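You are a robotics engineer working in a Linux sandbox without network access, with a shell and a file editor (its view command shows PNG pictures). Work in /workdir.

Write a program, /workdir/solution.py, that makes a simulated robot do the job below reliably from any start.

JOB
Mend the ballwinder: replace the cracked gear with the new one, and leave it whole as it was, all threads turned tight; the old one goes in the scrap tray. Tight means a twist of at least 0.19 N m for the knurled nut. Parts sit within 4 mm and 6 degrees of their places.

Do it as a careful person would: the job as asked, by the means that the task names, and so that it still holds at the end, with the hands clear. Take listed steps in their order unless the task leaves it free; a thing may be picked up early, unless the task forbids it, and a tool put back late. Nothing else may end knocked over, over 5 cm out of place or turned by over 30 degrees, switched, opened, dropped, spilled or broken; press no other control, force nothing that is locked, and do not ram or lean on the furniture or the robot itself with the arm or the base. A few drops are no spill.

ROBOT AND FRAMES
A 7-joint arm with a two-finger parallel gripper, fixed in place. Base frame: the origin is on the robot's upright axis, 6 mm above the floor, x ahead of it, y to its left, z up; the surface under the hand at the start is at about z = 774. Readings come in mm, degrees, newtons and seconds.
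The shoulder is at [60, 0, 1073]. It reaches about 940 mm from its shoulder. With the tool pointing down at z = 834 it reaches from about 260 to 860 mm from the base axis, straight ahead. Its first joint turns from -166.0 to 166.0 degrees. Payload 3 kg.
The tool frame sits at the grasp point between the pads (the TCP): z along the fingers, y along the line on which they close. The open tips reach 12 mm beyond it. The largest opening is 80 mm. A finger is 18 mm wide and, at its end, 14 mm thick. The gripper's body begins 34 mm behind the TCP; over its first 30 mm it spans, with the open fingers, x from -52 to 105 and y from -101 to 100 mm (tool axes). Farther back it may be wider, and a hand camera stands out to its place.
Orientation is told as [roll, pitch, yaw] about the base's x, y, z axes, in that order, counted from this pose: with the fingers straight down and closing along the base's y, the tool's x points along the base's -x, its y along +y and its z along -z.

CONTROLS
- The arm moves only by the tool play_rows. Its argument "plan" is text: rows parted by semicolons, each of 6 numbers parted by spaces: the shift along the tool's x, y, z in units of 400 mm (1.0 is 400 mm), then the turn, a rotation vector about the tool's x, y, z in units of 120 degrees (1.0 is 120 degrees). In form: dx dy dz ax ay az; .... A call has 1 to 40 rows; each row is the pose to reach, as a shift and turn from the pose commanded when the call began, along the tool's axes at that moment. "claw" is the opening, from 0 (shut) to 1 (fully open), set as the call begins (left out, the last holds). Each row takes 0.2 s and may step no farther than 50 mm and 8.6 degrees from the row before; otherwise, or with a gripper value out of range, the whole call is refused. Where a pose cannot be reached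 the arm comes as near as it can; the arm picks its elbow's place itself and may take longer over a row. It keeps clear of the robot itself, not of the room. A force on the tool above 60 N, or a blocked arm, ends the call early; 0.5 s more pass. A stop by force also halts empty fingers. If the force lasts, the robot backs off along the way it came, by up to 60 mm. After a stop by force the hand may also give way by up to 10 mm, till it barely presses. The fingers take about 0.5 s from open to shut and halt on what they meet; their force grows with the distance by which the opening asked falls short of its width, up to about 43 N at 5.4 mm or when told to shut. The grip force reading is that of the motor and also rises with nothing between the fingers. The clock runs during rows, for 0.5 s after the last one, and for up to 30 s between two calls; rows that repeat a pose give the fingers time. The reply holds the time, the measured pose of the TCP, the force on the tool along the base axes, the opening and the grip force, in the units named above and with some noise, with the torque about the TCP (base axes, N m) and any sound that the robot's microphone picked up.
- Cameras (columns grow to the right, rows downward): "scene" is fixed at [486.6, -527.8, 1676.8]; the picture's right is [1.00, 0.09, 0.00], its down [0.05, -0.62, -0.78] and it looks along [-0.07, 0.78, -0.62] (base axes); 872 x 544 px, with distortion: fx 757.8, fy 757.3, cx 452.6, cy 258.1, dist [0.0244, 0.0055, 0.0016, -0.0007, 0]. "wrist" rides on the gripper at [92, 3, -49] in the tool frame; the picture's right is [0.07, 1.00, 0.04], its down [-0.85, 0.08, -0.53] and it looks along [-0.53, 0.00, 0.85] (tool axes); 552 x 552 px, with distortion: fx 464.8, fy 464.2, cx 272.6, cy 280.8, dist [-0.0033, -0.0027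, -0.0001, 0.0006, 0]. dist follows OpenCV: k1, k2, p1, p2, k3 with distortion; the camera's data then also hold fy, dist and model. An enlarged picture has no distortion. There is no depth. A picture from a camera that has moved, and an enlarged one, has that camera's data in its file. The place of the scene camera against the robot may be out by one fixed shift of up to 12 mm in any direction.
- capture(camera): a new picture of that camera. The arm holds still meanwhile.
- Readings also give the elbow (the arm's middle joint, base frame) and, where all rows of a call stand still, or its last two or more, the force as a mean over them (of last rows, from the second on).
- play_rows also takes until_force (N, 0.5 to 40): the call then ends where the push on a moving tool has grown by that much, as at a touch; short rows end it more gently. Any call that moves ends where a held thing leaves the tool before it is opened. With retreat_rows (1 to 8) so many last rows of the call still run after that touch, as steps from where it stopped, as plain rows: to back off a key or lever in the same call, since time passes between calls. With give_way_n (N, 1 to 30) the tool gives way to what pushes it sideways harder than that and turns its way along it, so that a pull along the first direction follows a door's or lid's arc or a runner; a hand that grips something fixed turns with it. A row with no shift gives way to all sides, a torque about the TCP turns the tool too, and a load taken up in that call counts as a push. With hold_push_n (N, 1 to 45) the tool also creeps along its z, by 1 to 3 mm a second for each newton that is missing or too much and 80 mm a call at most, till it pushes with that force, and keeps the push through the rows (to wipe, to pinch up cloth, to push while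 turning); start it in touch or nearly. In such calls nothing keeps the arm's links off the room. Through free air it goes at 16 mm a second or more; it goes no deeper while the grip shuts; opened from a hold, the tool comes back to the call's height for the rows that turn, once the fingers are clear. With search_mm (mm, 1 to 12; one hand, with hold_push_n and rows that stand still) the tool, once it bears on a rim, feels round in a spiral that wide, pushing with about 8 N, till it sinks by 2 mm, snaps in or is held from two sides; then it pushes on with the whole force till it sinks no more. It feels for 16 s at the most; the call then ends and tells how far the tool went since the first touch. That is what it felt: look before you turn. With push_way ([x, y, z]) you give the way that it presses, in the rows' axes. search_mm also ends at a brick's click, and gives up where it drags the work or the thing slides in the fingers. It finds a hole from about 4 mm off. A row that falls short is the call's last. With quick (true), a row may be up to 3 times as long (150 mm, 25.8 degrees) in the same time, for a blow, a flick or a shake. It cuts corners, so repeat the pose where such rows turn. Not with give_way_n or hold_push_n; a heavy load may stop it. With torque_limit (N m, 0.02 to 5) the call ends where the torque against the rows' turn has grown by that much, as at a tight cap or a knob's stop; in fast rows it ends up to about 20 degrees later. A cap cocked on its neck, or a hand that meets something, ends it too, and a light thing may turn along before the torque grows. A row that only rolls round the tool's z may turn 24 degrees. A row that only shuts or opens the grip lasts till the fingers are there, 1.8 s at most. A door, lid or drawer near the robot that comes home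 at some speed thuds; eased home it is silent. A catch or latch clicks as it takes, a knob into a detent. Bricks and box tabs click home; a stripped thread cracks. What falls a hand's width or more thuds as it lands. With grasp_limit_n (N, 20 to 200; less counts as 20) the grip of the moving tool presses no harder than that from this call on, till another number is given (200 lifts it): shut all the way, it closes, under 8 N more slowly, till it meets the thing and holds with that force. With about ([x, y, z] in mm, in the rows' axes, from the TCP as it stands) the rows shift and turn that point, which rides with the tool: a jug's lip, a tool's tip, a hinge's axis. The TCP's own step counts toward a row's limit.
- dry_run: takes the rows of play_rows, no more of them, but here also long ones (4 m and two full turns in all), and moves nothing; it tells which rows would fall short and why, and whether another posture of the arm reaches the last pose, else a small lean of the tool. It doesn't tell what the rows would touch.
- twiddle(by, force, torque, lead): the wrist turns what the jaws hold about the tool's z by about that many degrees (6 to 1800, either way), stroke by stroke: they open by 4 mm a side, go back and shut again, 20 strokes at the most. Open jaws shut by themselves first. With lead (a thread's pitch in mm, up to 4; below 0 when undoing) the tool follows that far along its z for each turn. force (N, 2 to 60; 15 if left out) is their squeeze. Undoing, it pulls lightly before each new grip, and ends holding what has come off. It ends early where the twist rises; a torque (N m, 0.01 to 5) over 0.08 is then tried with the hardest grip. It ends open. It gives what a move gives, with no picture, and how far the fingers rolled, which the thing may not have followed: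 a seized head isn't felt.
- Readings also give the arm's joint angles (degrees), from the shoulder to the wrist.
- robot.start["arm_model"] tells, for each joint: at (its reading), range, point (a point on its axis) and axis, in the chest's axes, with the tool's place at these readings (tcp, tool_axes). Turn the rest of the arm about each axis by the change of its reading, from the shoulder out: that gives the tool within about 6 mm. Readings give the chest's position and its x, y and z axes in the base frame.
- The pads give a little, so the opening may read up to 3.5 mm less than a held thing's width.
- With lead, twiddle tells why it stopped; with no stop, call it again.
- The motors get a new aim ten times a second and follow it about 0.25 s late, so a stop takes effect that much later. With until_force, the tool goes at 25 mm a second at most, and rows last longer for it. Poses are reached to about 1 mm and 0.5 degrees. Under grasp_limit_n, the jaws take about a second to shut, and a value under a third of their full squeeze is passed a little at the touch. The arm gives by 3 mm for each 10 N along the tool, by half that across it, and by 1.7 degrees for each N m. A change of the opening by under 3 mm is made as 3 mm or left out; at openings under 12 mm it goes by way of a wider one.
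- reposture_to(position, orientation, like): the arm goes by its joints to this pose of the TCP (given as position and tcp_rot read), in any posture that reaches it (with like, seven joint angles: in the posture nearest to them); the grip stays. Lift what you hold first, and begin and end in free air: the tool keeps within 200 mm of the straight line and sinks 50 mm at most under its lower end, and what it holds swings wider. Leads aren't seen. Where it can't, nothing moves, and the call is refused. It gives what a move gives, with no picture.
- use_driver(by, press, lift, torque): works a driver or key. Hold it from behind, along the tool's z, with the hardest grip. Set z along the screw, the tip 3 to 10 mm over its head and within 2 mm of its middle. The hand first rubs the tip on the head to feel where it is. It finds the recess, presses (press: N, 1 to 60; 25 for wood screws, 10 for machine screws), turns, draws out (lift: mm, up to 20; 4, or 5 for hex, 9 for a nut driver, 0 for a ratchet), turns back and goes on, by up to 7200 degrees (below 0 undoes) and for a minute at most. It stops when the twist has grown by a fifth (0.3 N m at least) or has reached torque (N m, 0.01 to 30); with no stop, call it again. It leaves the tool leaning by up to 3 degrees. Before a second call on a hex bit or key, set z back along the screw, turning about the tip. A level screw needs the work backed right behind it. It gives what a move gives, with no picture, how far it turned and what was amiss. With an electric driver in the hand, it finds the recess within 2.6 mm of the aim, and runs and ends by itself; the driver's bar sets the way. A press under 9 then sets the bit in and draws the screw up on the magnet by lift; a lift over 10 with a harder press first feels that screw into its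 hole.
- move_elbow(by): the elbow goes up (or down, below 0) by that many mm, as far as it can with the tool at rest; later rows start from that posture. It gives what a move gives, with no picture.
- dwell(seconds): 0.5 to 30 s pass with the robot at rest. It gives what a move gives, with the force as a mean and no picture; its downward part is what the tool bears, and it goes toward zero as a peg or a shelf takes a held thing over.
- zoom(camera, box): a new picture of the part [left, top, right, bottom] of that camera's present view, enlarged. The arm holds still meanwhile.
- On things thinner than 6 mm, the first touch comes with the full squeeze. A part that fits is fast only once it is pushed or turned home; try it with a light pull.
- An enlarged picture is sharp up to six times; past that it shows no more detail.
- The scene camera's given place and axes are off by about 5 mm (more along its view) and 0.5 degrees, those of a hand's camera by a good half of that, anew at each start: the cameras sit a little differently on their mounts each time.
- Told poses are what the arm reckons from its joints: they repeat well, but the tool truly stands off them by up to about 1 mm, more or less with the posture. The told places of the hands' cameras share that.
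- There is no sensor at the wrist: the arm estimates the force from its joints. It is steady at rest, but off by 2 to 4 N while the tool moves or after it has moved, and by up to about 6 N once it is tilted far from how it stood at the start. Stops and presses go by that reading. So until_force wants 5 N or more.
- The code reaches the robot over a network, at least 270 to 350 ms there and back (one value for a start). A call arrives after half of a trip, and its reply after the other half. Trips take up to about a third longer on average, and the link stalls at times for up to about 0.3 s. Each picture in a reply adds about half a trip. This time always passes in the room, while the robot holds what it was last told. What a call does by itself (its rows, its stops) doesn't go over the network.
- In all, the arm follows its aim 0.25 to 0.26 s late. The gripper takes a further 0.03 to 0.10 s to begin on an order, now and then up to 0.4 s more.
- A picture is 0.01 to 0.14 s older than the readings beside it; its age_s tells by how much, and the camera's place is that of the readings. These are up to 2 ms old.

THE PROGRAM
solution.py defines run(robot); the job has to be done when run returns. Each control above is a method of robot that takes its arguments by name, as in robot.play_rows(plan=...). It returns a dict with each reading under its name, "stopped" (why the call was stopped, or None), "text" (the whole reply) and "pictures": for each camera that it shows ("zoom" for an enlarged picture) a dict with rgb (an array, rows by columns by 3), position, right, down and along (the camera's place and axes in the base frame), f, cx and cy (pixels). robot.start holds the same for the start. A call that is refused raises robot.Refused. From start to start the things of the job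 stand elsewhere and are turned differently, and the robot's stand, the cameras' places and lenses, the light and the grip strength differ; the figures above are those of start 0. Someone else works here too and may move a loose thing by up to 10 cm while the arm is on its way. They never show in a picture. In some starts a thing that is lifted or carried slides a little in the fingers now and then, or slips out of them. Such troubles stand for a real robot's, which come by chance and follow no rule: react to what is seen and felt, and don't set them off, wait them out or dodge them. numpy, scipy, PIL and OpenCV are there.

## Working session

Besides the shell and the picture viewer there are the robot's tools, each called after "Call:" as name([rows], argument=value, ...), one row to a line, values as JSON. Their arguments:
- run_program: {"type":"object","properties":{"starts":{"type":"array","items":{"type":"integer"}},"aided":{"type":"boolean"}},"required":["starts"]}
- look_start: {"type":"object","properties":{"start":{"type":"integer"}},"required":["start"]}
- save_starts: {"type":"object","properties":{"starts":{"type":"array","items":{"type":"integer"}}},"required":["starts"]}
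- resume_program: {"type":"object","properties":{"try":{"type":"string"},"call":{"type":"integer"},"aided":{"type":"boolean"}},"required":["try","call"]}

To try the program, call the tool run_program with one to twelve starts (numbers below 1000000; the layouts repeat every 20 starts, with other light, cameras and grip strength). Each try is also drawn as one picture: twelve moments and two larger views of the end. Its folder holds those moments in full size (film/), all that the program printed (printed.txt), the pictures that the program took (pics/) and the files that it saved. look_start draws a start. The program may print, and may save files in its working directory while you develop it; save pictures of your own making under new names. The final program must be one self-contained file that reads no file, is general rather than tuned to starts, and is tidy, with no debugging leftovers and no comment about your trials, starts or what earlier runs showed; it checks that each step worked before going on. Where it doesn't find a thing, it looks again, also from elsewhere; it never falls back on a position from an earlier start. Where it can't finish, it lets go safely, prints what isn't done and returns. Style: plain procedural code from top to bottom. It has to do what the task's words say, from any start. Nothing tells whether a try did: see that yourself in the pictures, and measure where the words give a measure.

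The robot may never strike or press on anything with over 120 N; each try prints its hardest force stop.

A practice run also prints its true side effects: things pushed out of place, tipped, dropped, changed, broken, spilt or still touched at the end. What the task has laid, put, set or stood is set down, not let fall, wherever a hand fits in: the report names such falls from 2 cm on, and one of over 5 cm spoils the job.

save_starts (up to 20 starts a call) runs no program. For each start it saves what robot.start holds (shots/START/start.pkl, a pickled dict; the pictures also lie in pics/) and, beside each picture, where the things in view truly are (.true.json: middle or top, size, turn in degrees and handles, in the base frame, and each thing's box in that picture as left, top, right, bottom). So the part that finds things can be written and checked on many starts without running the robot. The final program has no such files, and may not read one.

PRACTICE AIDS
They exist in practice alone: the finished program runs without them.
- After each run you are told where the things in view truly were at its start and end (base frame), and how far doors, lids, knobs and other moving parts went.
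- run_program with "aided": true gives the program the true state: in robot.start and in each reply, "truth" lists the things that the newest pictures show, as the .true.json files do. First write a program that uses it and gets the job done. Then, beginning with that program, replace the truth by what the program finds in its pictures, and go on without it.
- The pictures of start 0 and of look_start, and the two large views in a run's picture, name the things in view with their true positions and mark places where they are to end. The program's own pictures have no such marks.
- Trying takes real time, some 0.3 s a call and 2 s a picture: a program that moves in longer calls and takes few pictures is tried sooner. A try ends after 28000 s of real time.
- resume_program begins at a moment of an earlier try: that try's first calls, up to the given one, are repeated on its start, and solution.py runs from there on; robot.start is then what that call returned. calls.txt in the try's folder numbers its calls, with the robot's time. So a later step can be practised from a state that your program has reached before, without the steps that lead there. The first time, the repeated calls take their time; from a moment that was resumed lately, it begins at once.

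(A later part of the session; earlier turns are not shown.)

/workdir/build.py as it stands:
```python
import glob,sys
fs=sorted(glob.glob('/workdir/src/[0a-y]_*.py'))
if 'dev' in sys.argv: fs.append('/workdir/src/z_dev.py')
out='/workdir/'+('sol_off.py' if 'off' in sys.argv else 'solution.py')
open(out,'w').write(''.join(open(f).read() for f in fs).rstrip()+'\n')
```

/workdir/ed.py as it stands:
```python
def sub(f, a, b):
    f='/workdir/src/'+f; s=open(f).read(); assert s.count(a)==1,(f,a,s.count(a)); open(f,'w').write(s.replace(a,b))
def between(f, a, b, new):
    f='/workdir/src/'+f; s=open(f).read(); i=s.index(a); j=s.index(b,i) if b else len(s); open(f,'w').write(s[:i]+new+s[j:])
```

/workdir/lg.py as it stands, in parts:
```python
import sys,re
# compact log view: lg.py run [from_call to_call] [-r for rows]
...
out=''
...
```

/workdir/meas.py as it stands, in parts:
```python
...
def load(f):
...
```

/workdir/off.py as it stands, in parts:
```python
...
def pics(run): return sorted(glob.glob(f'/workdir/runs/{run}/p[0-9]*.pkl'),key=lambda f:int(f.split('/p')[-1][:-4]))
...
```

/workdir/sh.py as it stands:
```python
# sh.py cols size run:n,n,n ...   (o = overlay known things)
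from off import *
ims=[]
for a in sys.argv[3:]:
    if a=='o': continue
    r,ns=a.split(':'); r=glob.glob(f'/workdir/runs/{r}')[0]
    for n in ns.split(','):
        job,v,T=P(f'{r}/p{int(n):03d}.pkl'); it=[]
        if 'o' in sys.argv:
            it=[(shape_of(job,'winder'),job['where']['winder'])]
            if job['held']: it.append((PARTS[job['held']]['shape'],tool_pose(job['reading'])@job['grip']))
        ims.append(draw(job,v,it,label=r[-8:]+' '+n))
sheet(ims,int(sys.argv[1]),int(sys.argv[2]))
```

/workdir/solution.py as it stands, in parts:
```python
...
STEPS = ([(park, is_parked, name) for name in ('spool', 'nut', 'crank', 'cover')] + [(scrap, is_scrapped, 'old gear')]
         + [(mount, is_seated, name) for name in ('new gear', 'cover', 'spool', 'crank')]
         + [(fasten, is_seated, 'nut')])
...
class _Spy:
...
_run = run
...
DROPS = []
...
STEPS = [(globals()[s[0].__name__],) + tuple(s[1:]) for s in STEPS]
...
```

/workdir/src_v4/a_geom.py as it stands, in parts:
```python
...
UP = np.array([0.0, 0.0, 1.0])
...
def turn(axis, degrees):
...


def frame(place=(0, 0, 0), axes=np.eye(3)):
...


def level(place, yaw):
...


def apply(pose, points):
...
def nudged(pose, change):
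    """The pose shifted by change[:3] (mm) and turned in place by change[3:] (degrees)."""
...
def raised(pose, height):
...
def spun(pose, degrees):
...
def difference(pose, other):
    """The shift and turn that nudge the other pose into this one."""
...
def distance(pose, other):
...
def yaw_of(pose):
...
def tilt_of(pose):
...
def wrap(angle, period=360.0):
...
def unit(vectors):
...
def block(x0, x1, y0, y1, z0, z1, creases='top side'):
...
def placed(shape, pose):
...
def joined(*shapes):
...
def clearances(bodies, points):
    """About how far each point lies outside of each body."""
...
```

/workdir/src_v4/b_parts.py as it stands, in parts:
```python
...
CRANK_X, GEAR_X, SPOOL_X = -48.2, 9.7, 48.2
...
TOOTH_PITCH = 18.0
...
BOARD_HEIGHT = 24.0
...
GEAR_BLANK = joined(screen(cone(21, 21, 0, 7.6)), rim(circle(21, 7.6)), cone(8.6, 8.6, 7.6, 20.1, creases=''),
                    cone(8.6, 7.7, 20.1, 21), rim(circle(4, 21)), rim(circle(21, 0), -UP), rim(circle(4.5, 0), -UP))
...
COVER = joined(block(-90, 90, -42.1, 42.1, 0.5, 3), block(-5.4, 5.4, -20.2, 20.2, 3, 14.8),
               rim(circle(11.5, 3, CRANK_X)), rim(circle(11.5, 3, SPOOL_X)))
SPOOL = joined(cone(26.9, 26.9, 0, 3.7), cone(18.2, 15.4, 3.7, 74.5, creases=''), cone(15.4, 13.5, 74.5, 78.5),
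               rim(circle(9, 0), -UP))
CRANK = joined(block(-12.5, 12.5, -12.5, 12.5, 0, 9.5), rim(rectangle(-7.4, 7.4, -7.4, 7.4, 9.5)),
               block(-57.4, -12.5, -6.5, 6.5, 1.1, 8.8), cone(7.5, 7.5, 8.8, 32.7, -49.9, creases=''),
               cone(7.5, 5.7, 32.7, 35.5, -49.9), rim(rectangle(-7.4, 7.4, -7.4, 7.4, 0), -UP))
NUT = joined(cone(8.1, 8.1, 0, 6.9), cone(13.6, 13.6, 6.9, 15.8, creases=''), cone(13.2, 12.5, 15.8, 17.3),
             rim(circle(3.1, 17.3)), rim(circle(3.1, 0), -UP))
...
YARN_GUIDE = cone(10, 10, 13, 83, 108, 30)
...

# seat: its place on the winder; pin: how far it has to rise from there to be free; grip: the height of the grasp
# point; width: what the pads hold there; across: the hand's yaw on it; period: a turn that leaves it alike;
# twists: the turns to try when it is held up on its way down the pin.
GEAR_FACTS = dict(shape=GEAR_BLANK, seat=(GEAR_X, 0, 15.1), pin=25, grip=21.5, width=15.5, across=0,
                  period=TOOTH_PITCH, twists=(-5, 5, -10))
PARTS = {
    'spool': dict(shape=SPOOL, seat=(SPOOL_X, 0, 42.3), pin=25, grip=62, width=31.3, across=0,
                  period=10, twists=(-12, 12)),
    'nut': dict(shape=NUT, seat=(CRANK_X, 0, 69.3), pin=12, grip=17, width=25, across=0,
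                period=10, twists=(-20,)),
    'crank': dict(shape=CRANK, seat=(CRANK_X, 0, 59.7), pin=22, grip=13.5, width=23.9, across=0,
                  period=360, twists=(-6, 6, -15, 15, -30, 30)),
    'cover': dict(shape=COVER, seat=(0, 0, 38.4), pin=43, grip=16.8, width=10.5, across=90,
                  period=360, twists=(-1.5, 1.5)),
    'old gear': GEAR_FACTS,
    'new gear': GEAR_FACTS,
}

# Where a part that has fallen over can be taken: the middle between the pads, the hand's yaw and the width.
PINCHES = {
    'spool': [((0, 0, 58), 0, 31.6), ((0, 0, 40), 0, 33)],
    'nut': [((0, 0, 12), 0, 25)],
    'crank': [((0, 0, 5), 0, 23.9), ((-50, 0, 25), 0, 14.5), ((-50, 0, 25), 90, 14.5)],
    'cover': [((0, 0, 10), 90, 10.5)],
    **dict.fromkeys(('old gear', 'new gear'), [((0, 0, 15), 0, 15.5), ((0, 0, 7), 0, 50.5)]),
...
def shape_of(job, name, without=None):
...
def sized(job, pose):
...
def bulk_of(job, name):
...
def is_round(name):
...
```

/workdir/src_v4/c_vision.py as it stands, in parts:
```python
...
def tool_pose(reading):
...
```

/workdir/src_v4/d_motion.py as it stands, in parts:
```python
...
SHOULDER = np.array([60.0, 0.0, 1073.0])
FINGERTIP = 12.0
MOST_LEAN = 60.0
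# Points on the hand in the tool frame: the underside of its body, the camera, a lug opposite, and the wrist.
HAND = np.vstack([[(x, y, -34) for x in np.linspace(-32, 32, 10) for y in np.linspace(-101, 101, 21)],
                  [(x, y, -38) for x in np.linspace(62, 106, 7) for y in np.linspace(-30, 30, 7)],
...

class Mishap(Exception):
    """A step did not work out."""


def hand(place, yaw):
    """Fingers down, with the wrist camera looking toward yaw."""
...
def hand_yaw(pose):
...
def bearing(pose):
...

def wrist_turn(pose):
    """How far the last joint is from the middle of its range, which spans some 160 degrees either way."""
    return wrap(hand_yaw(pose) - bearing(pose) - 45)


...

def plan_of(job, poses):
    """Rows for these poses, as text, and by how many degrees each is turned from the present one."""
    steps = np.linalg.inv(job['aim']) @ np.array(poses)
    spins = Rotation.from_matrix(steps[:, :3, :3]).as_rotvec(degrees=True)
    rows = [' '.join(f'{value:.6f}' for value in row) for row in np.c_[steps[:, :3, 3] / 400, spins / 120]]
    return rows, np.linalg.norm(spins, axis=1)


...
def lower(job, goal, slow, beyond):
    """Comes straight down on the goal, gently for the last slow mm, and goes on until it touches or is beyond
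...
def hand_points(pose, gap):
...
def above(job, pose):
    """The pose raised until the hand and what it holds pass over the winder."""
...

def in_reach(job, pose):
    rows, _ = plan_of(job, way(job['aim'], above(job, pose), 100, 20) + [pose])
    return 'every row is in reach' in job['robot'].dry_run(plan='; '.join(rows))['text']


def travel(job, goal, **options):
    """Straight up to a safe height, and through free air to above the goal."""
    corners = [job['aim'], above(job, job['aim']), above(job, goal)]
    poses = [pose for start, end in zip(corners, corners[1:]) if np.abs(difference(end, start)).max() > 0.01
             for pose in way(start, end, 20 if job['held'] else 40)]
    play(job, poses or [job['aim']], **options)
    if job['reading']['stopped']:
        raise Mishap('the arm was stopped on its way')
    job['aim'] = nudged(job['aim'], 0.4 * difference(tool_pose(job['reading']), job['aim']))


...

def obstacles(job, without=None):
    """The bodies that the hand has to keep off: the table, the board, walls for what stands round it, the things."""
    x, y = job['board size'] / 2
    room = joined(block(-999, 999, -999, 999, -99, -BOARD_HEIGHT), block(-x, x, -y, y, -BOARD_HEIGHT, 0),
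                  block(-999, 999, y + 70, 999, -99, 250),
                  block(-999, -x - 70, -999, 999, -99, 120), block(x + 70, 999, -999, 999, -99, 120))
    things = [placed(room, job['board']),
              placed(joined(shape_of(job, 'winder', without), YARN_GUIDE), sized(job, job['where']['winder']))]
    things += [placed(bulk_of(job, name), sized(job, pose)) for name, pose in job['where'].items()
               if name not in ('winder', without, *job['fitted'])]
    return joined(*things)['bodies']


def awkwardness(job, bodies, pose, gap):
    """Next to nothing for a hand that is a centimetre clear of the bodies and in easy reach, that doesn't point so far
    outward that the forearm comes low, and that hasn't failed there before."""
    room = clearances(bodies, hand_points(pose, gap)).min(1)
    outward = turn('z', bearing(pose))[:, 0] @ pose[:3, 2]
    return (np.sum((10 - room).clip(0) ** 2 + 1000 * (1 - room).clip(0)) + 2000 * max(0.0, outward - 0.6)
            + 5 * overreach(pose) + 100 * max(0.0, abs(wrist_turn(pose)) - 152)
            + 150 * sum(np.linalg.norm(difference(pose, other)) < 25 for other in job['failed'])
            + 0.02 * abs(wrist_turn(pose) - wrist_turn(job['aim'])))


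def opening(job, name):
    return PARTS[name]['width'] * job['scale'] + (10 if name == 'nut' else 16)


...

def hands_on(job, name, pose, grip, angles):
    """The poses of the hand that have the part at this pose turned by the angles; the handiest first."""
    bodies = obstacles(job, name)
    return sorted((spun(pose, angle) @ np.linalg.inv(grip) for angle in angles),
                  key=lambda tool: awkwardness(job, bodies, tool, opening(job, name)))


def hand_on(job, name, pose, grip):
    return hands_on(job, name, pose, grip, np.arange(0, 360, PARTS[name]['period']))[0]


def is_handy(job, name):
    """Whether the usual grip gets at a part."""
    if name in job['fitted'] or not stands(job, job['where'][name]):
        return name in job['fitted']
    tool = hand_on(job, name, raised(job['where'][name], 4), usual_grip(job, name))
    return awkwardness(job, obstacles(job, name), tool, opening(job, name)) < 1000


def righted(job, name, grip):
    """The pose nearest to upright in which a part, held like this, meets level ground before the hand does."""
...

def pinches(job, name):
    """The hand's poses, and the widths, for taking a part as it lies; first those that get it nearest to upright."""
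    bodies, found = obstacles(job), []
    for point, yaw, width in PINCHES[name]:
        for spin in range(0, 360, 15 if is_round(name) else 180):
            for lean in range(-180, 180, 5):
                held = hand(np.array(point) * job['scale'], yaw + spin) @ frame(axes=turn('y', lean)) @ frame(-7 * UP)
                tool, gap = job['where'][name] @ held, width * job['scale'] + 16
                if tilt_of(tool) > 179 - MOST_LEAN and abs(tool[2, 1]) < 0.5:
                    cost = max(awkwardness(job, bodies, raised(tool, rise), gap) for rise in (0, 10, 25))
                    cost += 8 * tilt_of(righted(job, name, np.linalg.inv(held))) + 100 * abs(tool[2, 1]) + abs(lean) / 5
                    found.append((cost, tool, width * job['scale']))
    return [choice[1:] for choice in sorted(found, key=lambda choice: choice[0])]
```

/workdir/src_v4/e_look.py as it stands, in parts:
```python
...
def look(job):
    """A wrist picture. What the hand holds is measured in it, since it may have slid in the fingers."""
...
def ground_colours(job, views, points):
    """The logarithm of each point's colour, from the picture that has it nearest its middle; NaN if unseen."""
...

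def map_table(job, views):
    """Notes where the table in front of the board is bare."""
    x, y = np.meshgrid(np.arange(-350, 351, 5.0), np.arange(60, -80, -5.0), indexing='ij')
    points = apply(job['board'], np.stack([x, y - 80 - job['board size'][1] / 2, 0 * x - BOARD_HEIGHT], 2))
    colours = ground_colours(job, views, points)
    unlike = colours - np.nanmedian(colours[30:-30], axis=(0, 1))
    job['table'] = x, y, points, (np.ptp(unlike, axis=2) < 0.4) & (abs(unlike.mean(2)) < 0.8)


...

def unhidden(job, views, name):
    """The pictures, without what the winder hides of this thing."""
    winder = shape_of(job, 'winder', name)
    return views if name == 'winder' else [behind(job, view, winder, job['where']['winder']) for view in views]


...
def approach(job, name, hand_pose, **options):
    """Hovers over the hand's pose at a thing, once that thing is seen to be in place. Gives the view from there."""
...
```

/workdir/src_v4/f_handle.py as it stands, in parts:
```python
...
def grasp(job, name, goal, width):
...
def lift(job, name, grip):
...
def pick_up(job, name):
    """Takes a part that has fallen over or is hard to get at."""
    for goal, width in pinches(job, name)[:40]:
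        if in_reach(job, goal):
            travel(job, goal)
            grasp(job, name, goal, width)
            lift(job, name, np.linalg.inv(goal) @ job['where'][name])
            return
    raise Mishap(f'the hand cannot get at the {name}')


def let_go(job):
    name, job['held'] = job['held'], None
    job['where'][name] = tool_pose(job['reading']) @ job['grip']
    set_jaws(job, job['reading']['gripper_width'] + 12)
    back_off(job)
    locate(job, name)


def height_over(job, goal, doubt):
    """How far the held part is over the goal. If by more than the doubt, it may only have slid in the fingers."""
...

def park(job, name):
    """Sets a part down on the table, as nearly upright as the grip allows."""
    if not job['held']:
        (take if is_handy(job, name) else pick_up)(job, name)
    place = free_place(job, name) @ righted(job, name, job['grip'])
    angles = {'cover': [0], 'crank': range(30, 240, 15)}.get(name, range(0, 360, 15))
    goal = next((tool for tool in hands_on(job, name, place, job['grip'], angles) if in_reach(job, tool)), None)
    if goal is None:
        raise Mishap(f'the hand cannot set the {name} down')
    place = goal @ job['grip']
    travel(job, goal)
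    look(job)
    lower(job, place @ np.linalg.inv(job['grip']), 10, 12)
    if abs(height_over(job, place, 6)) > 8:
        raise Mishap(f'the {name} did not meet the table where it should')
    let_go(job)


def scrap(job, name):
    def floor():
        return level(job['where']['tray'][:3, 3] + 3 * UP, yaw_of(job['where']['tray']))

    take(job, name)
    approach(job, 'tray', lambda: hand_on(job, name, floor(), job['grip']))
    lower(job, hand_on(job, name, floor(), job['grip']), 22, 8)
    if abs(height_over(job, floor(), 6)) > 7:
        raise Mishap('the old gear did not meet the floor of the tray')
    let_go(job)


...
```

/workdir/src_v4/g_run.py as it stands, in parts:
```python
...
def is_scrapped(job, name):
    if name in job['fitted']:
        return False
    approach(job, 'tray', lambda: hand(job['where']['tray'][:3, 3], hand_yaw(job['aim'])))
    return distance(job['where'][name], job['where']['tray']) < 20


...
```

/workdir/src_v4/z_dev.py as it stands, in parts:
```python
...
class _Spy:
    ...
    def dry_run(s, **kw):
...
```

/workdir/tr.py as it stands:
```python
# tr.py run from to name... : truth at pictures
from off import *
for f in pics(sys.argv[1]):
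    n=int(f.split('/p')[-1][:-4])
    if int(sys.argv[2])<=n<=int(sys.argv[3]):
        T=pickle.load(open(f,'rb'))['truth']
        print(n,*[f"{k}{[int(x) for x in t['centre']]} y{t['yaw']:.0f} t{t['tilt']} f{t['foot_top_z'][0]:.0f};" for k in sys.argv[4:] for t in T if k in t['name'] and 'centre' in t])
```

```bash
cd /workdir && python3 lg.py 030_start10 | cut -c1-330; python3 tr.py 030_start10 0 141 cracked | uniq -f1; python3 lg.py 030_start10 60 71 -r | cut -c1-200; python3 sh.py 4 330 030_start10:15,17,19,69
```

```text
0 >> scrap old gear
0 >> take old gear |p2; match 0.73 [-0.1 -1.2 0.3 -0.1]; lower 0.0; feel False short by 0.0; TESTDROP (old gear scrap 0.3); INHAND 9 [-58.2 -6. 98.] tilt 146 yaw -65; INHAND 10 [-58.4 -4.1 97.9] tilt 145 yaw -65; !! the old gear slipped out of the fingers; feel False short by 0.0
13 >> locate old gear
13 >> seek old gear |p15 |p17 |p19; scan old gear (False 0.2 (tilt 6 145 err array([1.2 6.2 -3.1]))); scan old gear (True 0.81 (tilt 144 145 err array([0.2 0.1 0.3]))) |p21; match 0.83 [0.4 0.1 0.9 -0.2]
21 >> park old gear
21 >> pick_up old gear; lower 0.0; feel False short by 0.0; dry 28 would fall short: row 12 13 14 15 16 (row 12: joint 7 at |p31; lower 0.9; height_over 0.9; feel False short by 0.0
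35 >> locate old gear
35 >> seek old gear |p37 |p39 |p41; scan old gear (False 0.03 (tilt 11 145 err array([-8.1 -11.1 -5.1]))); scan old gear (True 0.75 (tilt 145 145 err array([-0.4 -0.4 0.1]))) |p43; match 0.78 [-0.7 -2.9 -0. 0.2]
43 >> park old gear
43 >> pick_up old gear; dry 44 would fall short: row 11 12 13 14 15 (row 11: joint 2 7; lower 25.1; !! the fingers were held up over the old gear; feel False short by 0.0
51 >> locate old gear
51 >> seek old gear |p54 |p56 |p58; scan old gear (False 0.15 (tilt 3 180 err array([-5.5 -26.2 0.3]))); scan old gear (True 0.69 (tilt 180 180 err array([0.2 0.3 1.]))) |p60; match 0.66 [0.6 0.3 -0.3 -0.3]
60 >> park old gear
60 >> pick_up old gear; lower 0.0; feel False short by 0.0 |p69; lower 34.4; height_over 34.4; !! the old gear did not meet the table where it should; feel False short by 0.0
72 >> park old gear |p75; lower 35.6; height_over 35.6; !! the old gear did not meet the table where it should; feel False short by 0.0
78 >> park old gear |p81; lower 33.6; height_over 33.6; !! the old gear did not meet the table where it should; feel False short by 0.0
84 >> park old gear |p87; lower 34.6; height_over 34.6; !! the old gear did not meet the table where it should; feel False short by 0.0
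90 >> park old gear |p93; lower 33.1; height_over 33.1; !! the old gear did not meet the table where it should; feel False short by 0.0
96 >> park old gear |p99; lower 33.2; height_over 33.2; !! the old gear did not meet the table where it should; INHAND 101 [-43.4 -3.4 67.5] tilt 180 yaw -154; feel True short by -20.8; INHAND 102 [-102.3 -3.5 100.7] tilt 180 yaw -154; !! the old gear slipped out of the fingers; feel False short by 0.0
105 >> locate old gear
105 >> seek old gear |p107 |p109 |p111; scan old gear (False 0.1 (tilt 7 180 err array([-11.6 -26.4 0.7]))); scan old gear (True 0.65 (tilt 180 180 err array([-0.5 -0.3 0.9]))) |p113; match 0.78 [-0.7 2.5 0. 0.3]
113 >> park old gear
113 >> pick_up old gear; dry 114 would fall short: row 11 12 13 (row 11: joint 7 at its end; dry 115 would fall short: row 11 12 13 14 (row 11: joint 7 at its; dry 116 would fall short: row 11 12 13 (row 11: joint 7 at its end; dry 117 would fall short: row 11 12 13 14 (row 11: joint 7 at its; dry 118 would fall short: row 11 12
125 >> locate old gear
125 >> seek old gear |p128 |p130 |p132; scan old gear (False 0.1 (tilt 13 180 err array([-121.  -94.7 -0.]))); scan old gear (True 0.65 (tilt 180 180 err array([-0.2 -0.3 0.9]))) |p134; match 0.73 [1.1 -0.6 0.4 -0.8]
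134 >> park old gear
134 >> pick_up old gear; dry 135 would fall short: row 11 12 13 (row 11: joint 7 at its end; dry 136 would fall short: row 12 13 (row 12: joint 7 at its end (1; dry 137 would fall short: row 11 12 13 (row 11: joint 7 at its end; lower 20.0; !! the fingers were held up over the old gear
2 cracked[578, 474, 838] y-23 t0 f828;
15 cracked[571, 590, 825] y-39 t145 f796;
31 cracked[685, 138, 938] y-176 t95 f909;
37 cracked[681, 179, 802] y-174 t145 f773;
54 cracked[684, 173, 799] y177 t180 f789;
69 cracked[705, 93, 938] y47 t105 f903;
75 cracked[704, 93, 938] y47 t105 f903;
81 cracked[705, 93, 938] y49 t105 f904;
87 cracked[703, 93, 938] y47 t105 f904;
93 cracked[705, 94, 938] y48 t105 f903;
99 cracked[704, 93, 938] y48 t105 f904;
107 cracked[710, 57, 799] y74 t180 f789;
 |p60; match 0.66 [0.6 0.3 -0.3 -0.3]
60 >> park old gear
60 >> pick_up old gear
62 rows 14 t 553.7 [686.1 174.2 927.1] [-0.6 -14.9 -168.9] F [0.1 1.3 -0.5] Tz -0.12 w 79.9
63 rows 1 {claw: 0.85 grasp_limit_n: 200.0} t 554.9 [686.2 173.9 926.9] [0.1 -15.1 -169.2] F [1.8 -0.4 -1.0] Tz -0.09 w 68.0 [mean force: [1.19 -0.32 -1.12]]
64 rows 28 {until_force: 8.0} t 561.4 [686.7 173.6 810.2] [0.1 -15.1 -168.7] F [0.8 -0.1 0.3] Tz 0.08 w 68.0; lower 0.0
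65 rows 1 {claw: 0.0 grasp_limit_n: 200.0} t 563.1 [686.7 173.6 810.4] [0.1 -15.1 -168.7] F [0.3 0.2 0.5] Tz 0.08 w 52.4 [mean force: [0.44 0.09 0.43]]
66 rows 11 {until_force: 8.0} t 566.2 [686.7 173.2 840.9] [0.1 -15.1 -168.7] F [0.7 -1.4 -3.1] Tz -0.06 w 52.4; feel False short by 0.0
68 rows 27 t 572.9 [704.2 103.3 942.9] [-0.1 60.4 93.9] F [0.3 2.0 -0.4] Tz -0.16 w 52.1 |p69
70 rows 36 {until_force: 8.0} t 579.2 [704.4 102.8 851.8] [0.5 59.8 94.3] F [0.9 1.2 1.3] Tz -0.17 w 52.1 ["stopped in row 22: the force on the tool changed by as much as was asked; the commanded pose
71 rows 9 {until_force: 8.0} t 581.9 [704.4 103.1 896.9] [0.3 59.9 94.2] F [-0.4 1.9 -1.0] Tz -0.12 w 52.1; feel False short by 0.0
```

View /workdir/runs/030_start10/film.png

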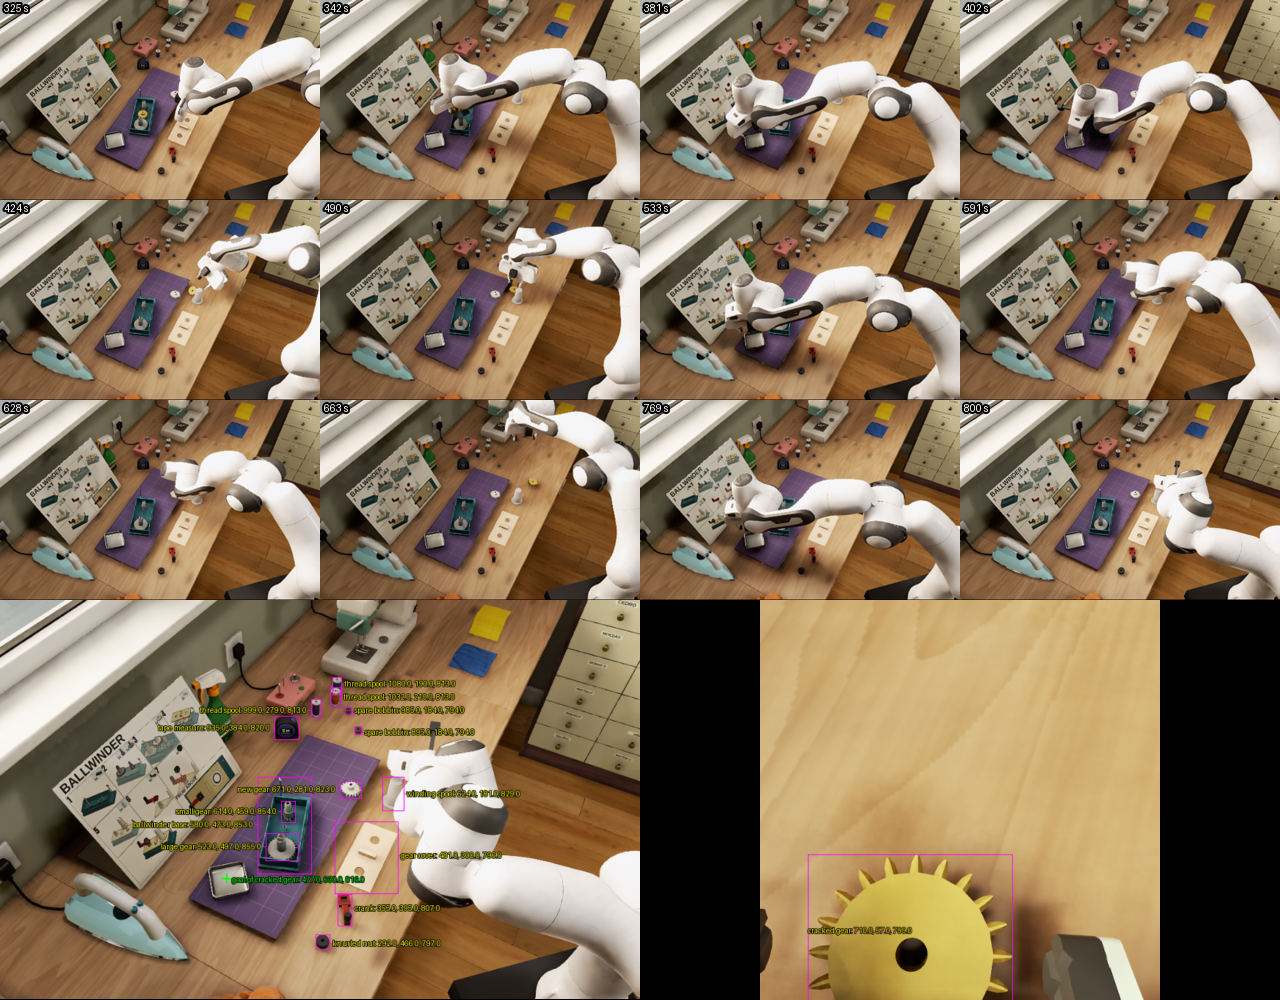

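```bash
cd /workdir && grep -E "^(48|70|76|122|141) rows" runs/030_start10/log.txt | cut -c1-520
```

```text
48 rows 31 {'until_force': 8.0} t 487.0 [684.0, 174.8, 829.9] [8.2, -20.2, 123.6] F [1.9, -0.4, 0.1] Tz 0.07 w 31.9 ["stopped in row 25: the force on the tool changed by as much as was asked; the commanded pose now lies on the row's line, as far along as the tool got"]
70 rows 36 {'until_force': 8.0} t 579.2 [704.4, 102.8, 851.8] [0.5, 59.8, 94.3] F [0.9, 1.2, 1.3] Tz -0.17 w 52.1 ["stopped in row 22: the force on the tool changed by as much as was asked; the commanded pose now lies on the row's line, as far along as the tool got"]
76 rows 36 {'until_force': 8.0} t 591.2 [703.8, 103.2, 853.0] [-0.6, 60.1, 93.3] F [-0.1, 1.2, -1.2] Tz -0.12 w 52.1 ["stopped in row 22: the force on the tool changed by as much as was asked; the commanded pose now lies on the row's line, as far along as the tool got"]
122 rows 29 {'until_force': 8.0} t 720.8 [704.7, 58.8, 832.9] [-0.3, 54.5, 163.3] F [-0.3, 1.2, -0.2] Tz -0.14 w 67.8 ["stopped in row 23: the force on the tool changed by as much as was asked; the commanded pose now lies on the row's line, as far along as the tool got"]
141 rows 29 {'until_force': 8.0} t 800.1 [705.0, 59.1, 827.5] [0.1, 54.6, 151.6] F [0.3, 1.7, 0.2] Tz -0.24 w 67.8 ["stopped in row 24: the force on the tool changed by as much as was asked; the commanded pose now lies on the row's line, as far along as the tool got"]
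```

```bash
cd /workdir && cat > /tmp/t.py <<'EOF'
import sys; sys.path.insert(0,'/workdir')
from off import *
def wt(pose,elbow=None):
    W=pose[:3,3]-207*pose[:3,2]
    d=turn('z',bearing(frame(W)))@(0.85,0,-0.5) if elbow is None else W-elbow
    l=pose[:3,:3].T@d
    return wrap(np.degrees(np.arctan2(-l[1],-l[0]))-45)
for run in ('030_start10','026_start8','026_start6'):
  for f in pics(run)[::1 if run[1]=='3' else 4]:
    r=pickle.load(open(f,'rb'))['job']['reading']; p=tool_pose(r); q=r['joint angles']; W=p[:3,3]-207*p[:3,2]
    e=turn('z',-bearing(frame(W)))@(np.array(r['elbow'])-SHOULDER); w=turn('z',-bearing(frame(W)))@(W-SHOULDER)
    print(f[-8:-4],'lean',round(180-tilt_of(p)),'q',np.round(q).astype(int),'old',round(wrist_turn(p)),'new',round(wt(p)),round(wt(p,np.array(r['elbow']))),'elbow',e.round(),'W',w.round()[[0,2]])
EOF
python3 /tmp/t.py
```

```text
p002 lean 0 q [ 31  37  14  88 -10  57  35] old -74 new -74 -78 elbow [253. -30. 204.] W [704.  58.]
p015 lean 0 q [48 26 14 89 -7 66 82] old -123 new -124 -126 elbow [211. -22. 248.] W [683. 167.]
p017 lean 0 q [ 22  25  26  93 -12  65 -46] old 8 new 8 3 elbow [200. -40. 255.] W [669. 166.]
p019 lean 0 q [  25   46   41   66  -28   78 -149] old 117 new 117 109 elbow [268. -65. 175.] W [744. 166.]
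p021 lean 0 q [  33   54   38   68  -32   68 -140] old 109 new 109 101 elbow [289. -72. 135.] W [756.  58.]
p031 lean 35 q [ -24   29   32  107   26   51 -107] old 37 new 66 57 elbow [211. -53. 243.] W [634.  41.]
p037 lean 0 q [ 17  10   5 112  -1  58  81] old -125 new -125 -126 elbow [135.  -4. 297.] W [593. 166.]
p039 lean 0 q [ -1   7   3 115   0  57 -54] old 9 new 10 9 elbow [122.  -2. 303.] W [578. 165.]
p041 lean 0 q [  -2   42   18   64  -12   76 -156] old 117 new 117 113 elbow [269. -28. 184.] W [749. 167.]
p043 lean 0 q [  40   50   25   68  -21   66 -105] old 70 new 70 64 elbow [289. -47. 144.] W [758.  58.]
p054 lean 0 q [ 28  11  -2 110   0  59  80] old -125 new -125 -125 elbow [142.   1. 294.] W [602. 166.]
p056 lean 0 q [  9   8  -1 114   0  58 -54] old 9 new 9 9 elbow [128.   1. 300.] W [585. 166.]
p058 lean 0 q [   7   43   13   61   -9   77 -158] old 117 new 117 115 elbow [274. -18. 176.] W [755. 166.]
p060 lean 0 q [  44   48   18   70  -15   64 -113] old 75 new 75 71 elbow [287. -35. 153.] W [754.  59.]
p069 lean 60 q [ 38  41 -19  89 -45  80 -53] old 40 new 9 15 elbow [265.  39. 187.] W [692. -28.]
p075 lean 60 q [ 38  41 -18  89 -45  80 -52] old 40 new 9 14 elbow [264.  37. 189.] W [691. -27.]
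p081 lean 60 q [ 37  41 -18  89 -45  80 -53] old 40 new 9 15 elbow [264.  35. 188.] W [692. -26.]
p087 lean 60 q [ 37  41 -17  89 -46  81 -52] old 39 new 9 14 elbow [264.  34. 189.] W [692. -27.]
p093 lean 60 q [ 36  41 -16  88 -46  81 -52] old 40 new 9 14 elbow [265.  33. 188.] W [693. -27.]
p099 lean 60 q [ 36  40 -16  89 -46  81 -52] old 40 new 9 14 elbow [264.  32. 189.] W [692. -26.]
p107 lean 0 q [ 39  13 -22 109   6  59  76] old -125 new -125 -122 elbow [146.  22. 291.] W [606. 166.]
p109 lean 0 q [ 22  10 -23 112   5  59 -57] old 9 new 9 11 elbow [135.  19. 297.] W [593. 166.]
p111 lean 0 q [   8   43   -2   60    1   77 -162] old 117 new 117 117 elbow [277.   2. 174.] W [757. 166.]
p113 lean 0 q [  53   47    6   70   -5   64 -110] old 67 new 67 66 elbow [286. -11. 157.] W [754.  60.]
p128 lean 1 q [ 61  18 -51 109  16  60  69] old -125 new -125 -117 elbow [149.  64. 284.] W [607. 164.]
p130 lean 0 q [ 36  13 -42 112  10  59 -61] old 9 new 9 14 elbow [135.  40. 295.] W [592. 166.]
p132 lean 0 q [  14   45  -19   60   13   78 -167] old 117 new 117 120 elbow [278.  27. 170.] W [758. 165.]
p134 lean 0 q [  61   48   -7   69    6   64 -111] old 64 new 64 65 elbow [288.  12. 153.] W [758.  58.]
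p001 lean 0 q [ 69 -11   0 130   0  61  70] old -115 new -115 -115 elbow [ 19.   1. 326.] W [484. 214.]
p008 lean 0 q [ 72   8   2 118   0  54  28] old -73 new -73 -73 elbow [123.  -1. 302.] W [571. 145.]
p019 lean 0 q [ 82 -34   1 138   1  77  -1] old -45 new -44 -44 elbow [-111.    2.  307.] W [370. 300.]
p027 lean 0 q [  46   40   11   67   -7   73 -159] old 117 new 117 115 elbow [266. -17. 188.] W [746. 158.]
p036 lean 0 q [  58   21   15  108   -7   51 -153] old 113 new 113 110 elbow [189. -24. 265.] W [628.  89.]
p094 lean 0 q [  58    3   38  141   -3   36 -119] old 76 new 76 75 elbow [ 96. -10. 312.] W [479.  54.]
p116 lean 0 q [ 74   1   8 144   0  35  60] old -105 new -105 -105 elbow [ 88.  -0. 315.] W [465.  50.]
p133 lean 0 q [ 70  25   5 108  -3  47  62] old -105 new -105 -106 elbow [208. -10. 252.] W [632.  50.]
p149 lean 0 q [ 48  29   6 102  -4  50  21] old -64 new -64 -65 elbow [224. -12. 237.] W [657.  49.]
p169 lean 0 q [ 63  25  14 108  -8  48  12] old -52 new -52 -56 elbow [207. -27. 251.] W [634.  53.]
p190 lean 0 q [ 58  22  15 108  -7  51   7] old -47 new -47 -50 elbow [189. -24. 265.] W [628.  90.]
p207 lean 0 q [ 72  -2  23 140   2  43  97] old -144 new -143 -142 elbow [ 71.   6. 319.] W [479.  91.]
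p359 lean 0 q [ 66  24  16 105  -8  52  80] old -120 new -120 -124 elbow [199. -27. 258.] W [641.  89.]
p001 lean 0 q [ 28 -12   0 123   0  68  28] old -73 new -73 -73 elbow [ 16.   0. 326.] W [492. 262.]
p008 lean 0 q [  6  -6 -12 138  -2  48  29] old -73 new -73 -74 elbow [ 49.  -7. 323.] W [479. 131.]
p019 lean 0 q [ 23 -48  -6 147  -5  81  18] old -58 new -58 -62 elbow [-179.  -37.  271.] W [300. 295.]
p027 lean 0 q [ -20   36  -12   75    7   70 -166] old 117 new 117 120 elbow [250.  20. 210.] W [726. 154.]
p036 lean 0 q [   6    7  -15  130    3   43 -167] old 120 new 120 122 elbow [118.   9. 304.] W [529.  82.]
p100 lean 0 q [   0  -10   25  156    8   33 -117] old 67 new 67 70 elbow [ 31.  24. 324.] W [396.  48.]
p122 lean 0 q [ -7 -13  16 161   7  32  62] old -111 new -111 -108 elbow [  9.  21. 326.] W [369.  43.]
p139 lean 0 q [-12  12   7 130  -2  38  64] old -108 new -108 -109 elbow [145.  -7. 293.] W [536.  42.]
p155 lean 0 q [-23  15  -2 124   1  40  44] old -90 new -90 -89 elbow [162.   3. 283.] W [563.  44.]
p175 lean 0 q [ -9  12   5 129  -2  39  12] old -55 new -55 -56 elbow [144.  -6. 293.] W [538.  47.]
p196 lean 0 q [-10   7   1 130   0  44  15] old -60 new -60 -60 elbow [120.  -1. 304.] W [532.  82.]
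p213 lean 0 q [  6 -15  19 154   8  40  63] old -113 new -113 -109 elbow [  3.  27. 325.] W [399.  83.]
p347 lean 0 q [ 15  10 -15 126   4  44  92] old -139 new -139 -138 elbow [132.  13. 298.] W [548.  82.]
```

```bash
cd /workdir && cat > /tmp/e3.py <<'EOF'
import sys; sys.path.insert(0,'/workdir')
from ed import *
between('d_motion.py','# Points on the hand','class Mishap','''# Points on the hand in the tool frame: the underside and the flanks of its body, the camera, and a lug opposite.
HAND = np.vstack([[(x, y, -34) for x in np.linspace(-32, 32, 10) for y in np.linspace(-101, 101, 21)],
                  [(x, y, z) for x in (-32, 32) for y in np.linspace(-101, 101, 15) for z in range(-50, -100, -15)],
                  [(x, y, -38) for x in np.linspace(62, 106, 7) for y in np.linspace(-30, 30, 7)],
                  [(x, y, z) for x in (-53, 106) for y in np.linspace(-30, 30, 7) for z in (-47, -60, -75)]])


''')
between('d_motion.py','def wrist_turn','def plan_of','''def wrist_of(pose):
    """The middle of the wrist joint, and the direction in which the hand's axis is set off from it."""
    root = pose @ frame(-207 * UP)
    forearm = turn('z', bearing(root)) @ (0.85, 0, -0.5)
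    aside = unit(forearm - pose[:3, 2] * (forearm @ pose[:3, 2]))
    return root[:3, 3] - 88 * aside, aside


def wrist_turn(pose):
    """How far the last joint is from the middle of its range, which spans some 160 degrees either way."""
    x, y, _ = wrist_of(pose)[1] @ pose[:3, :3]
    return wrap(np.degrees(np.arctan2(-y, -x)) - 45)


def overreach(pose):
    return max(0.0, np.linalg.norm(wrist_of(pose)[0] - SHOULDER) - 690)


def way(start, end, stride=40.0, twist=8.0):
    """Poses from start to end, with the wrist turning the way round that its range allows."""
    shift = end[:3, 3] - start[:3, 3]
    spin = wrist_turn(end) - wrist_turn(start) + wrap(bearing(end) - bearing(start))
    spin += wrap(hand_yaw(end) - hand_yaw(start) - spin)
    lean = difference(spun(end, -spin), start)[3:]
    count = int(np.ceil(max(np.linalg.norm(shift) / stride, (abs(spin) + np.linalg.norm(lean)) / twist, 1)))
    return [spun(nudged(start, part * np.r_[shift, lean]), part * spin) for part in np.arange(1, count + 1) / count]


''')
between('d_motion.py','def obstacles','def opening','''def obstacles(job, without=None):
    """The bodies that the hand has to keep off: the table, the board, walls for what stands round it, the things."""
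    x, y = job['board size'] / 2
    room = joined(block(-999, 999, -999, 999, -99, -BOARD_HEIGHT), block(-x, x, -y, y, -BOARD_HEIGHT, 0),
                  block(-999, 999, y + 70, 999, -99, 250),
                  *[block(*side, front, 999, -99, top) for side in ((-999, -x - 70), (x + 70, 999))
                    for front, top in ((-y, 120), (-999, 0))])
    things = [placed(room, job['board']),
              placed(joined(shape_of(job, 'winder', without), YARN_GUIDE), sized(job, job['where']['winder']))]
    things += [placed(bulk_of(job, name), sized(job, pose)) for name, pose in job['where'].items()
               if name not in ('winder', without, *job['fitted'])]
    return joined(*things)['bodies']


def awkwardness(job, bodies, pose, gap):
    """Next to nothing where hand and wrist are a centimetre clear of the bodies, the arm is at ease and nothing has
    gone wrong before; more than BLOCKED where they would touch."""
    arm = np.vstack([apply(pose, np.outer(range(-120, -270, -30), UP)), wrist_of(pose)[0]])
    room = np.c_[clearances(bodies, hand_points(pose, gap)), clearances(bodies, arm) - (50, 50, 55, 55, 55, 85)].min(1)
    outward = turn('z', bearing(pose))[:, 0] @ pose[:3, 2]
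    return (np.sum((10 - room).clip(0) ** 2 + BLOCKED * (1 - room).clip(0)) + 2000 * max(0.0, outward - 0.6)
            + 5 * overreach(pose) + 100 * max(0.0, abs(wrist_turn(pose)) - 152)
            + 150 * sum(np.linalg.norm(np.delete(difference(pose, other), 2)) < 25 for other in job['failed'])
            + 0.02 * abs(wrist_turn(pose) - wrist_turn(job['aim'])))


''')
sub('d_motion.py','MOST_LEAN = 60.0\n','MOST_LEAN = 60.0\nBLOCKED = 1000.0\n')
between('d_motion.py','def hands_on','def is_handy','''def hand_on(job, name, pose, grip):
    """The handiest pose of the hand that has the part at this pose, or turned so that it is alike."""
    bodies = obstacles(job, name)
    return min((spun(pose, angle) @ np.linalg.inv(grip) for angle in np.arange(0, 360, PARTS[name]['period'])),
               key=lambda tool: awkwardness(job, bodies, tool, opening(job, name)))


''')
sub('d_motion.py',"opening(job, name)) < 1000","opening(job, name)) < BLOCKED")
between('d_motion.py','def pinches',None,'''def pinches(job, name):
    """Ways to take a part as it lies, each as its cost, the hand's pose and the width held. Those that get it nearest
    to upright cost least."""
    bodies, choices = obstacles(job), []
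    for point, yaw, width in PINCHES[name]:
        for spin in range(0, 360, 15 if is_round(name) else 180):
            for lean in range(-180, 180, 5):
                held = hand(np.array(point) * job['scale'], yaw + spin) @ frame(axes=turn('y', lean)) @ frame(-7 * UP)
                tool, gap = job['where'][name] @ held, width * job['scale'] + 16
                if tilt_of(tool) < 179 - MOST_LEAN or abs(tool[2, 1]) > 0.5:
                    continue
                cost = max(awkwardness(job, bodies, raised(tool, rise), gap) for rise in (0, 10, 25))
                if cost < BLOCKED:
                    cost += 8 * tilt_of(righted(job, name, np.linalg.inv(held))) + 100 * abs(tool[2, 1]) + abs(lean) / 5
                    choices.append((cost, tool, width * job['scale']))
    return choices
''')
between('d_motion.py','def in_reach','def travel','''def best_in_reach(job, choices):
    """Of choices that begin with a cost and a pose of the hand, the cheapest that the arm gets to."""
    for choice in sorted(choices, key=lambda choice: choice[0])[:40]:
        rows, _ = plan_of(job, way(job['aim'], above(job, choice[1]), 100, 20) + [choice[1]])
        if 'every row is in reach' in job['robot'].dry_run(plan='; '.join(rows))['text']:
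            return choice
    raise Mishap('the hand cannot get there')


''')
between('e_look.py','def map_table','def unhidden','''def map_ground(job, views):
    """Notes where something may be set down: on the board, and where the table in front of it is bare."""
    half = job['board size'] / 2
    x, y = np.meshgrid(np.arange(-350, 351, 5.0), np.arange(-half[1] - 155, half[1], 5.0), indexing='ij')
    beyond = np.maximum(abs(x) - half[0], abs(y) - half[1])
    points = apply(job['board'], np.stack([x, y, -BOARD_HEIGHT * (beyond > 0)], 2))
    colours = ground_colours(job, views, points)
    unlike = colours - np.nanmedian(colours[(beyond > 15) & (abs(x) < 200)], axis=0)
    like_table = (np.ptp(unlike, axis=2) < 0.4) & (abs(unlike.mean(2)) < 0.8)
    job['ground'] = points, (beyond < -15) | (beyond > 15) & like_table


def free_places(job, name):
    """Places for a part, clear of the other things and of where something has gone wrong, each with a cost."""
    points, bare = job['ground']
    along, length, depth = PARTS[name]['berth']
    free = bare & (clearances(obstacles(job, name)[2:], points + 8 * UP).min(0) > 10)
    for pose in job['failed']:
        free &= np.linalg.norm(points[..., :2] - pose[:2, 3], axis=2) > 15
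    share = cv2.blur(free * 1.0, (depth // 5 + 1, length // 5 + 1), borderType=cv2.BORDER_CONSTANT)
    astray = apply(np.linalg.inv(job['board']), points) - (along, -job['board size'][1] / 2 - 80, -BOARD_HEIGHT)
    costs, places = np.linalg.norm(astray * (0.3, 1, 5), axis=2) + 1500 * (1 - share), []
    for _ in range(25):
        best = np.unravel_index(np.argmin(costs), costs.shape)
        places.append((costs[best], level(points[best], yaw_of(job['board']))))
        costs[np.linalg.norm(points - points[best], axis=2) < 35] = np.inf
    return places


''')
sub('e_look.py','    map_table(job,','    map_ground(job,')
between('f_handle.py','def park(','def scrap','''def set_downs(job, name):
    """Ways to set the held part down as nearly upright as the grip allows, each as its cost and the hand's pose. A part
    that will fall over again needs room for the hand to come at it from the other side."""
    bodies, attitude, choices = obstacles(job, name), righted(job, name, job['grip']), []
    for price, place in free_places(job, name):
        if any(cost < price for cost, _ in choices):
            break
        for angle in {'cover': [0], 'crank': range(30, 240, 15)}.get(name, range(0, 360, 15)):
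            tool = spun(place, angle) @ attitude @ np.linalg.inv(job['grip'])
            again = nudged(tool, np.r_[5 * UP, 85 * unit(np.cross(UP, tool[:3, 2]))])
            cost = awkwardness(job, bodies, raised(tool, 1), job['reading']['gripper_width'] + 12)
            if cost < BLOCKED:
                cost += min(400, awkwardness(job, bodies[1:], again, 60)) if tilt_of(attitude) > 40 else 0
                choices.append((price + cost, tool))
    return choices


def park(job, name):
    if not job['held']:
        (take if is_handy(job, name) else pick_up)(job, name)
    _, goal = best_in_reach(job, set_downs(job, name))
    place = goal @ job['grip']
    travel(job, goal)
    look(job)
    lower(job, place @ np.linalg.inv(job['grip']), 10, 12)
    if abs(height_over(job, place, 6)) > 8:
        raise Mishap(f'the {name} did not meet the table where it should')
    let_go(job)


''')
between('f_handle.py','    for goal, width in pinches','def let_go','''    _, goal, width = best_in_reach(job, pinches(job, name))
    travel(job, goal)
    grasp(job, name, goal, width)
    lift(job, name, np.linalg.inv(goal) @ job['where'][name])


''')
between('b_parts.py','# seat: its place','# Where a part that has','''# seat: its place on the winder; pin: how far it has to rise from there to be free; grip: the height of the grasp
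# point; width: what the pads hold there; across: the hand's yaw on it; period: a turn that leaves it alike;
# twists: the turns to try when it is held up on its way down the pin; berth: where along the front of the board it
# is best parked, and the length and depth of table that it needs.
GEAR_FACTS = dict(shape=GEAR_BLANK, seat=(GEAR_X, 0, 15.1), pin=25, grip=21.5, width=15.5, across=0,
                  period=TOOTH_PITCH, twists=(-5, 5, -10), berth=(250, 80, 80))
PARTS = {
    'spool': dict(shape=SPOOL, seat=(SPOOL_X, 0, 42.3), pin=25, grip=62, width=31.3, across=0,
                  period=10, twists=(-12, 12), berth=(125, 80, 80)),
    'nut': dict(shape=NUT, seat=(CRANK_X, 0, 69.3), pin=12, grip=17, width=25, across=0,
                period=10, twists=(-20,), berth=(-260, 60, 60)),
    'crank': dict(shape=CRANK, seat=(CRANK_X, 0, 59.7), pin=22, grip=13.5, width=23.9, across=0,
                  period=360, twists=(-6, 6, -15, 15, -30, 30), berth=(-180, 80, 80)),
    'cover': dict(shape=COVER, seat=(0, 0, 38.4), pin=43, grip=16.8, width=10.5, across=90,
                  period=360, twists=(-1.5, 1.5), berth=(-20, 200, 110)),
    'old gear': GEAR_FACTS,
    'new gear': GEAR_FACTS,
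}

''')
sub('g_run.py',"""    if name in job['fitted']:
        return False
    approach(job, 'tray', lambda: hand(job['where']['tray'][:3, 3], hand_yaw(job['aim'])))""","""    if name in job['fitted'] or distance(job['where'][name], job['where']['tray']) > 40:
        return False
    approach(job, 'tray', lambda: hand(job['where']['tray'][:3, 3], hand_yaw(job['aim'])))""")
EOF
python3 /tmp/e3.py && python3 build.py dev && python3 -c "import solution" && awk 'length>120' src/[a-g]*.py
```

```text
(no output)
```

```bash
cd /workdir && cat > rd.sh <<'EOF'
# rd.sh count salt : dev build with random test drops, without the final tightening
python3 build.py dev; cat >> solution.py <<EOT
def run(robot):
    rng = np.random.default_rng(int(abs(sum(robot.start['position'])) * 10) + $2)
    every = [(n, 'park') for n in ('spool', 'nut', 'crank', 'cover')] + [('old gear', 'scrap')] + [(n, 'mount') for n in ('new gear', 'cover', 'spool', 'crank', 'nut')]
    DROPS[:] = [every[k] + (round(rng.random(), 2),) for k in sorted(rng.choice(10, $1, replace=False))]
    print(DROPS)
    STEPS[-1] = (mount, lambda job, name: job['fitted'].get(name, 99) < 9, 'nut')
    _run(_Spy(robot))
EOT
EOF
bash rd.sh 4 0
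```

```text
(no output)
```

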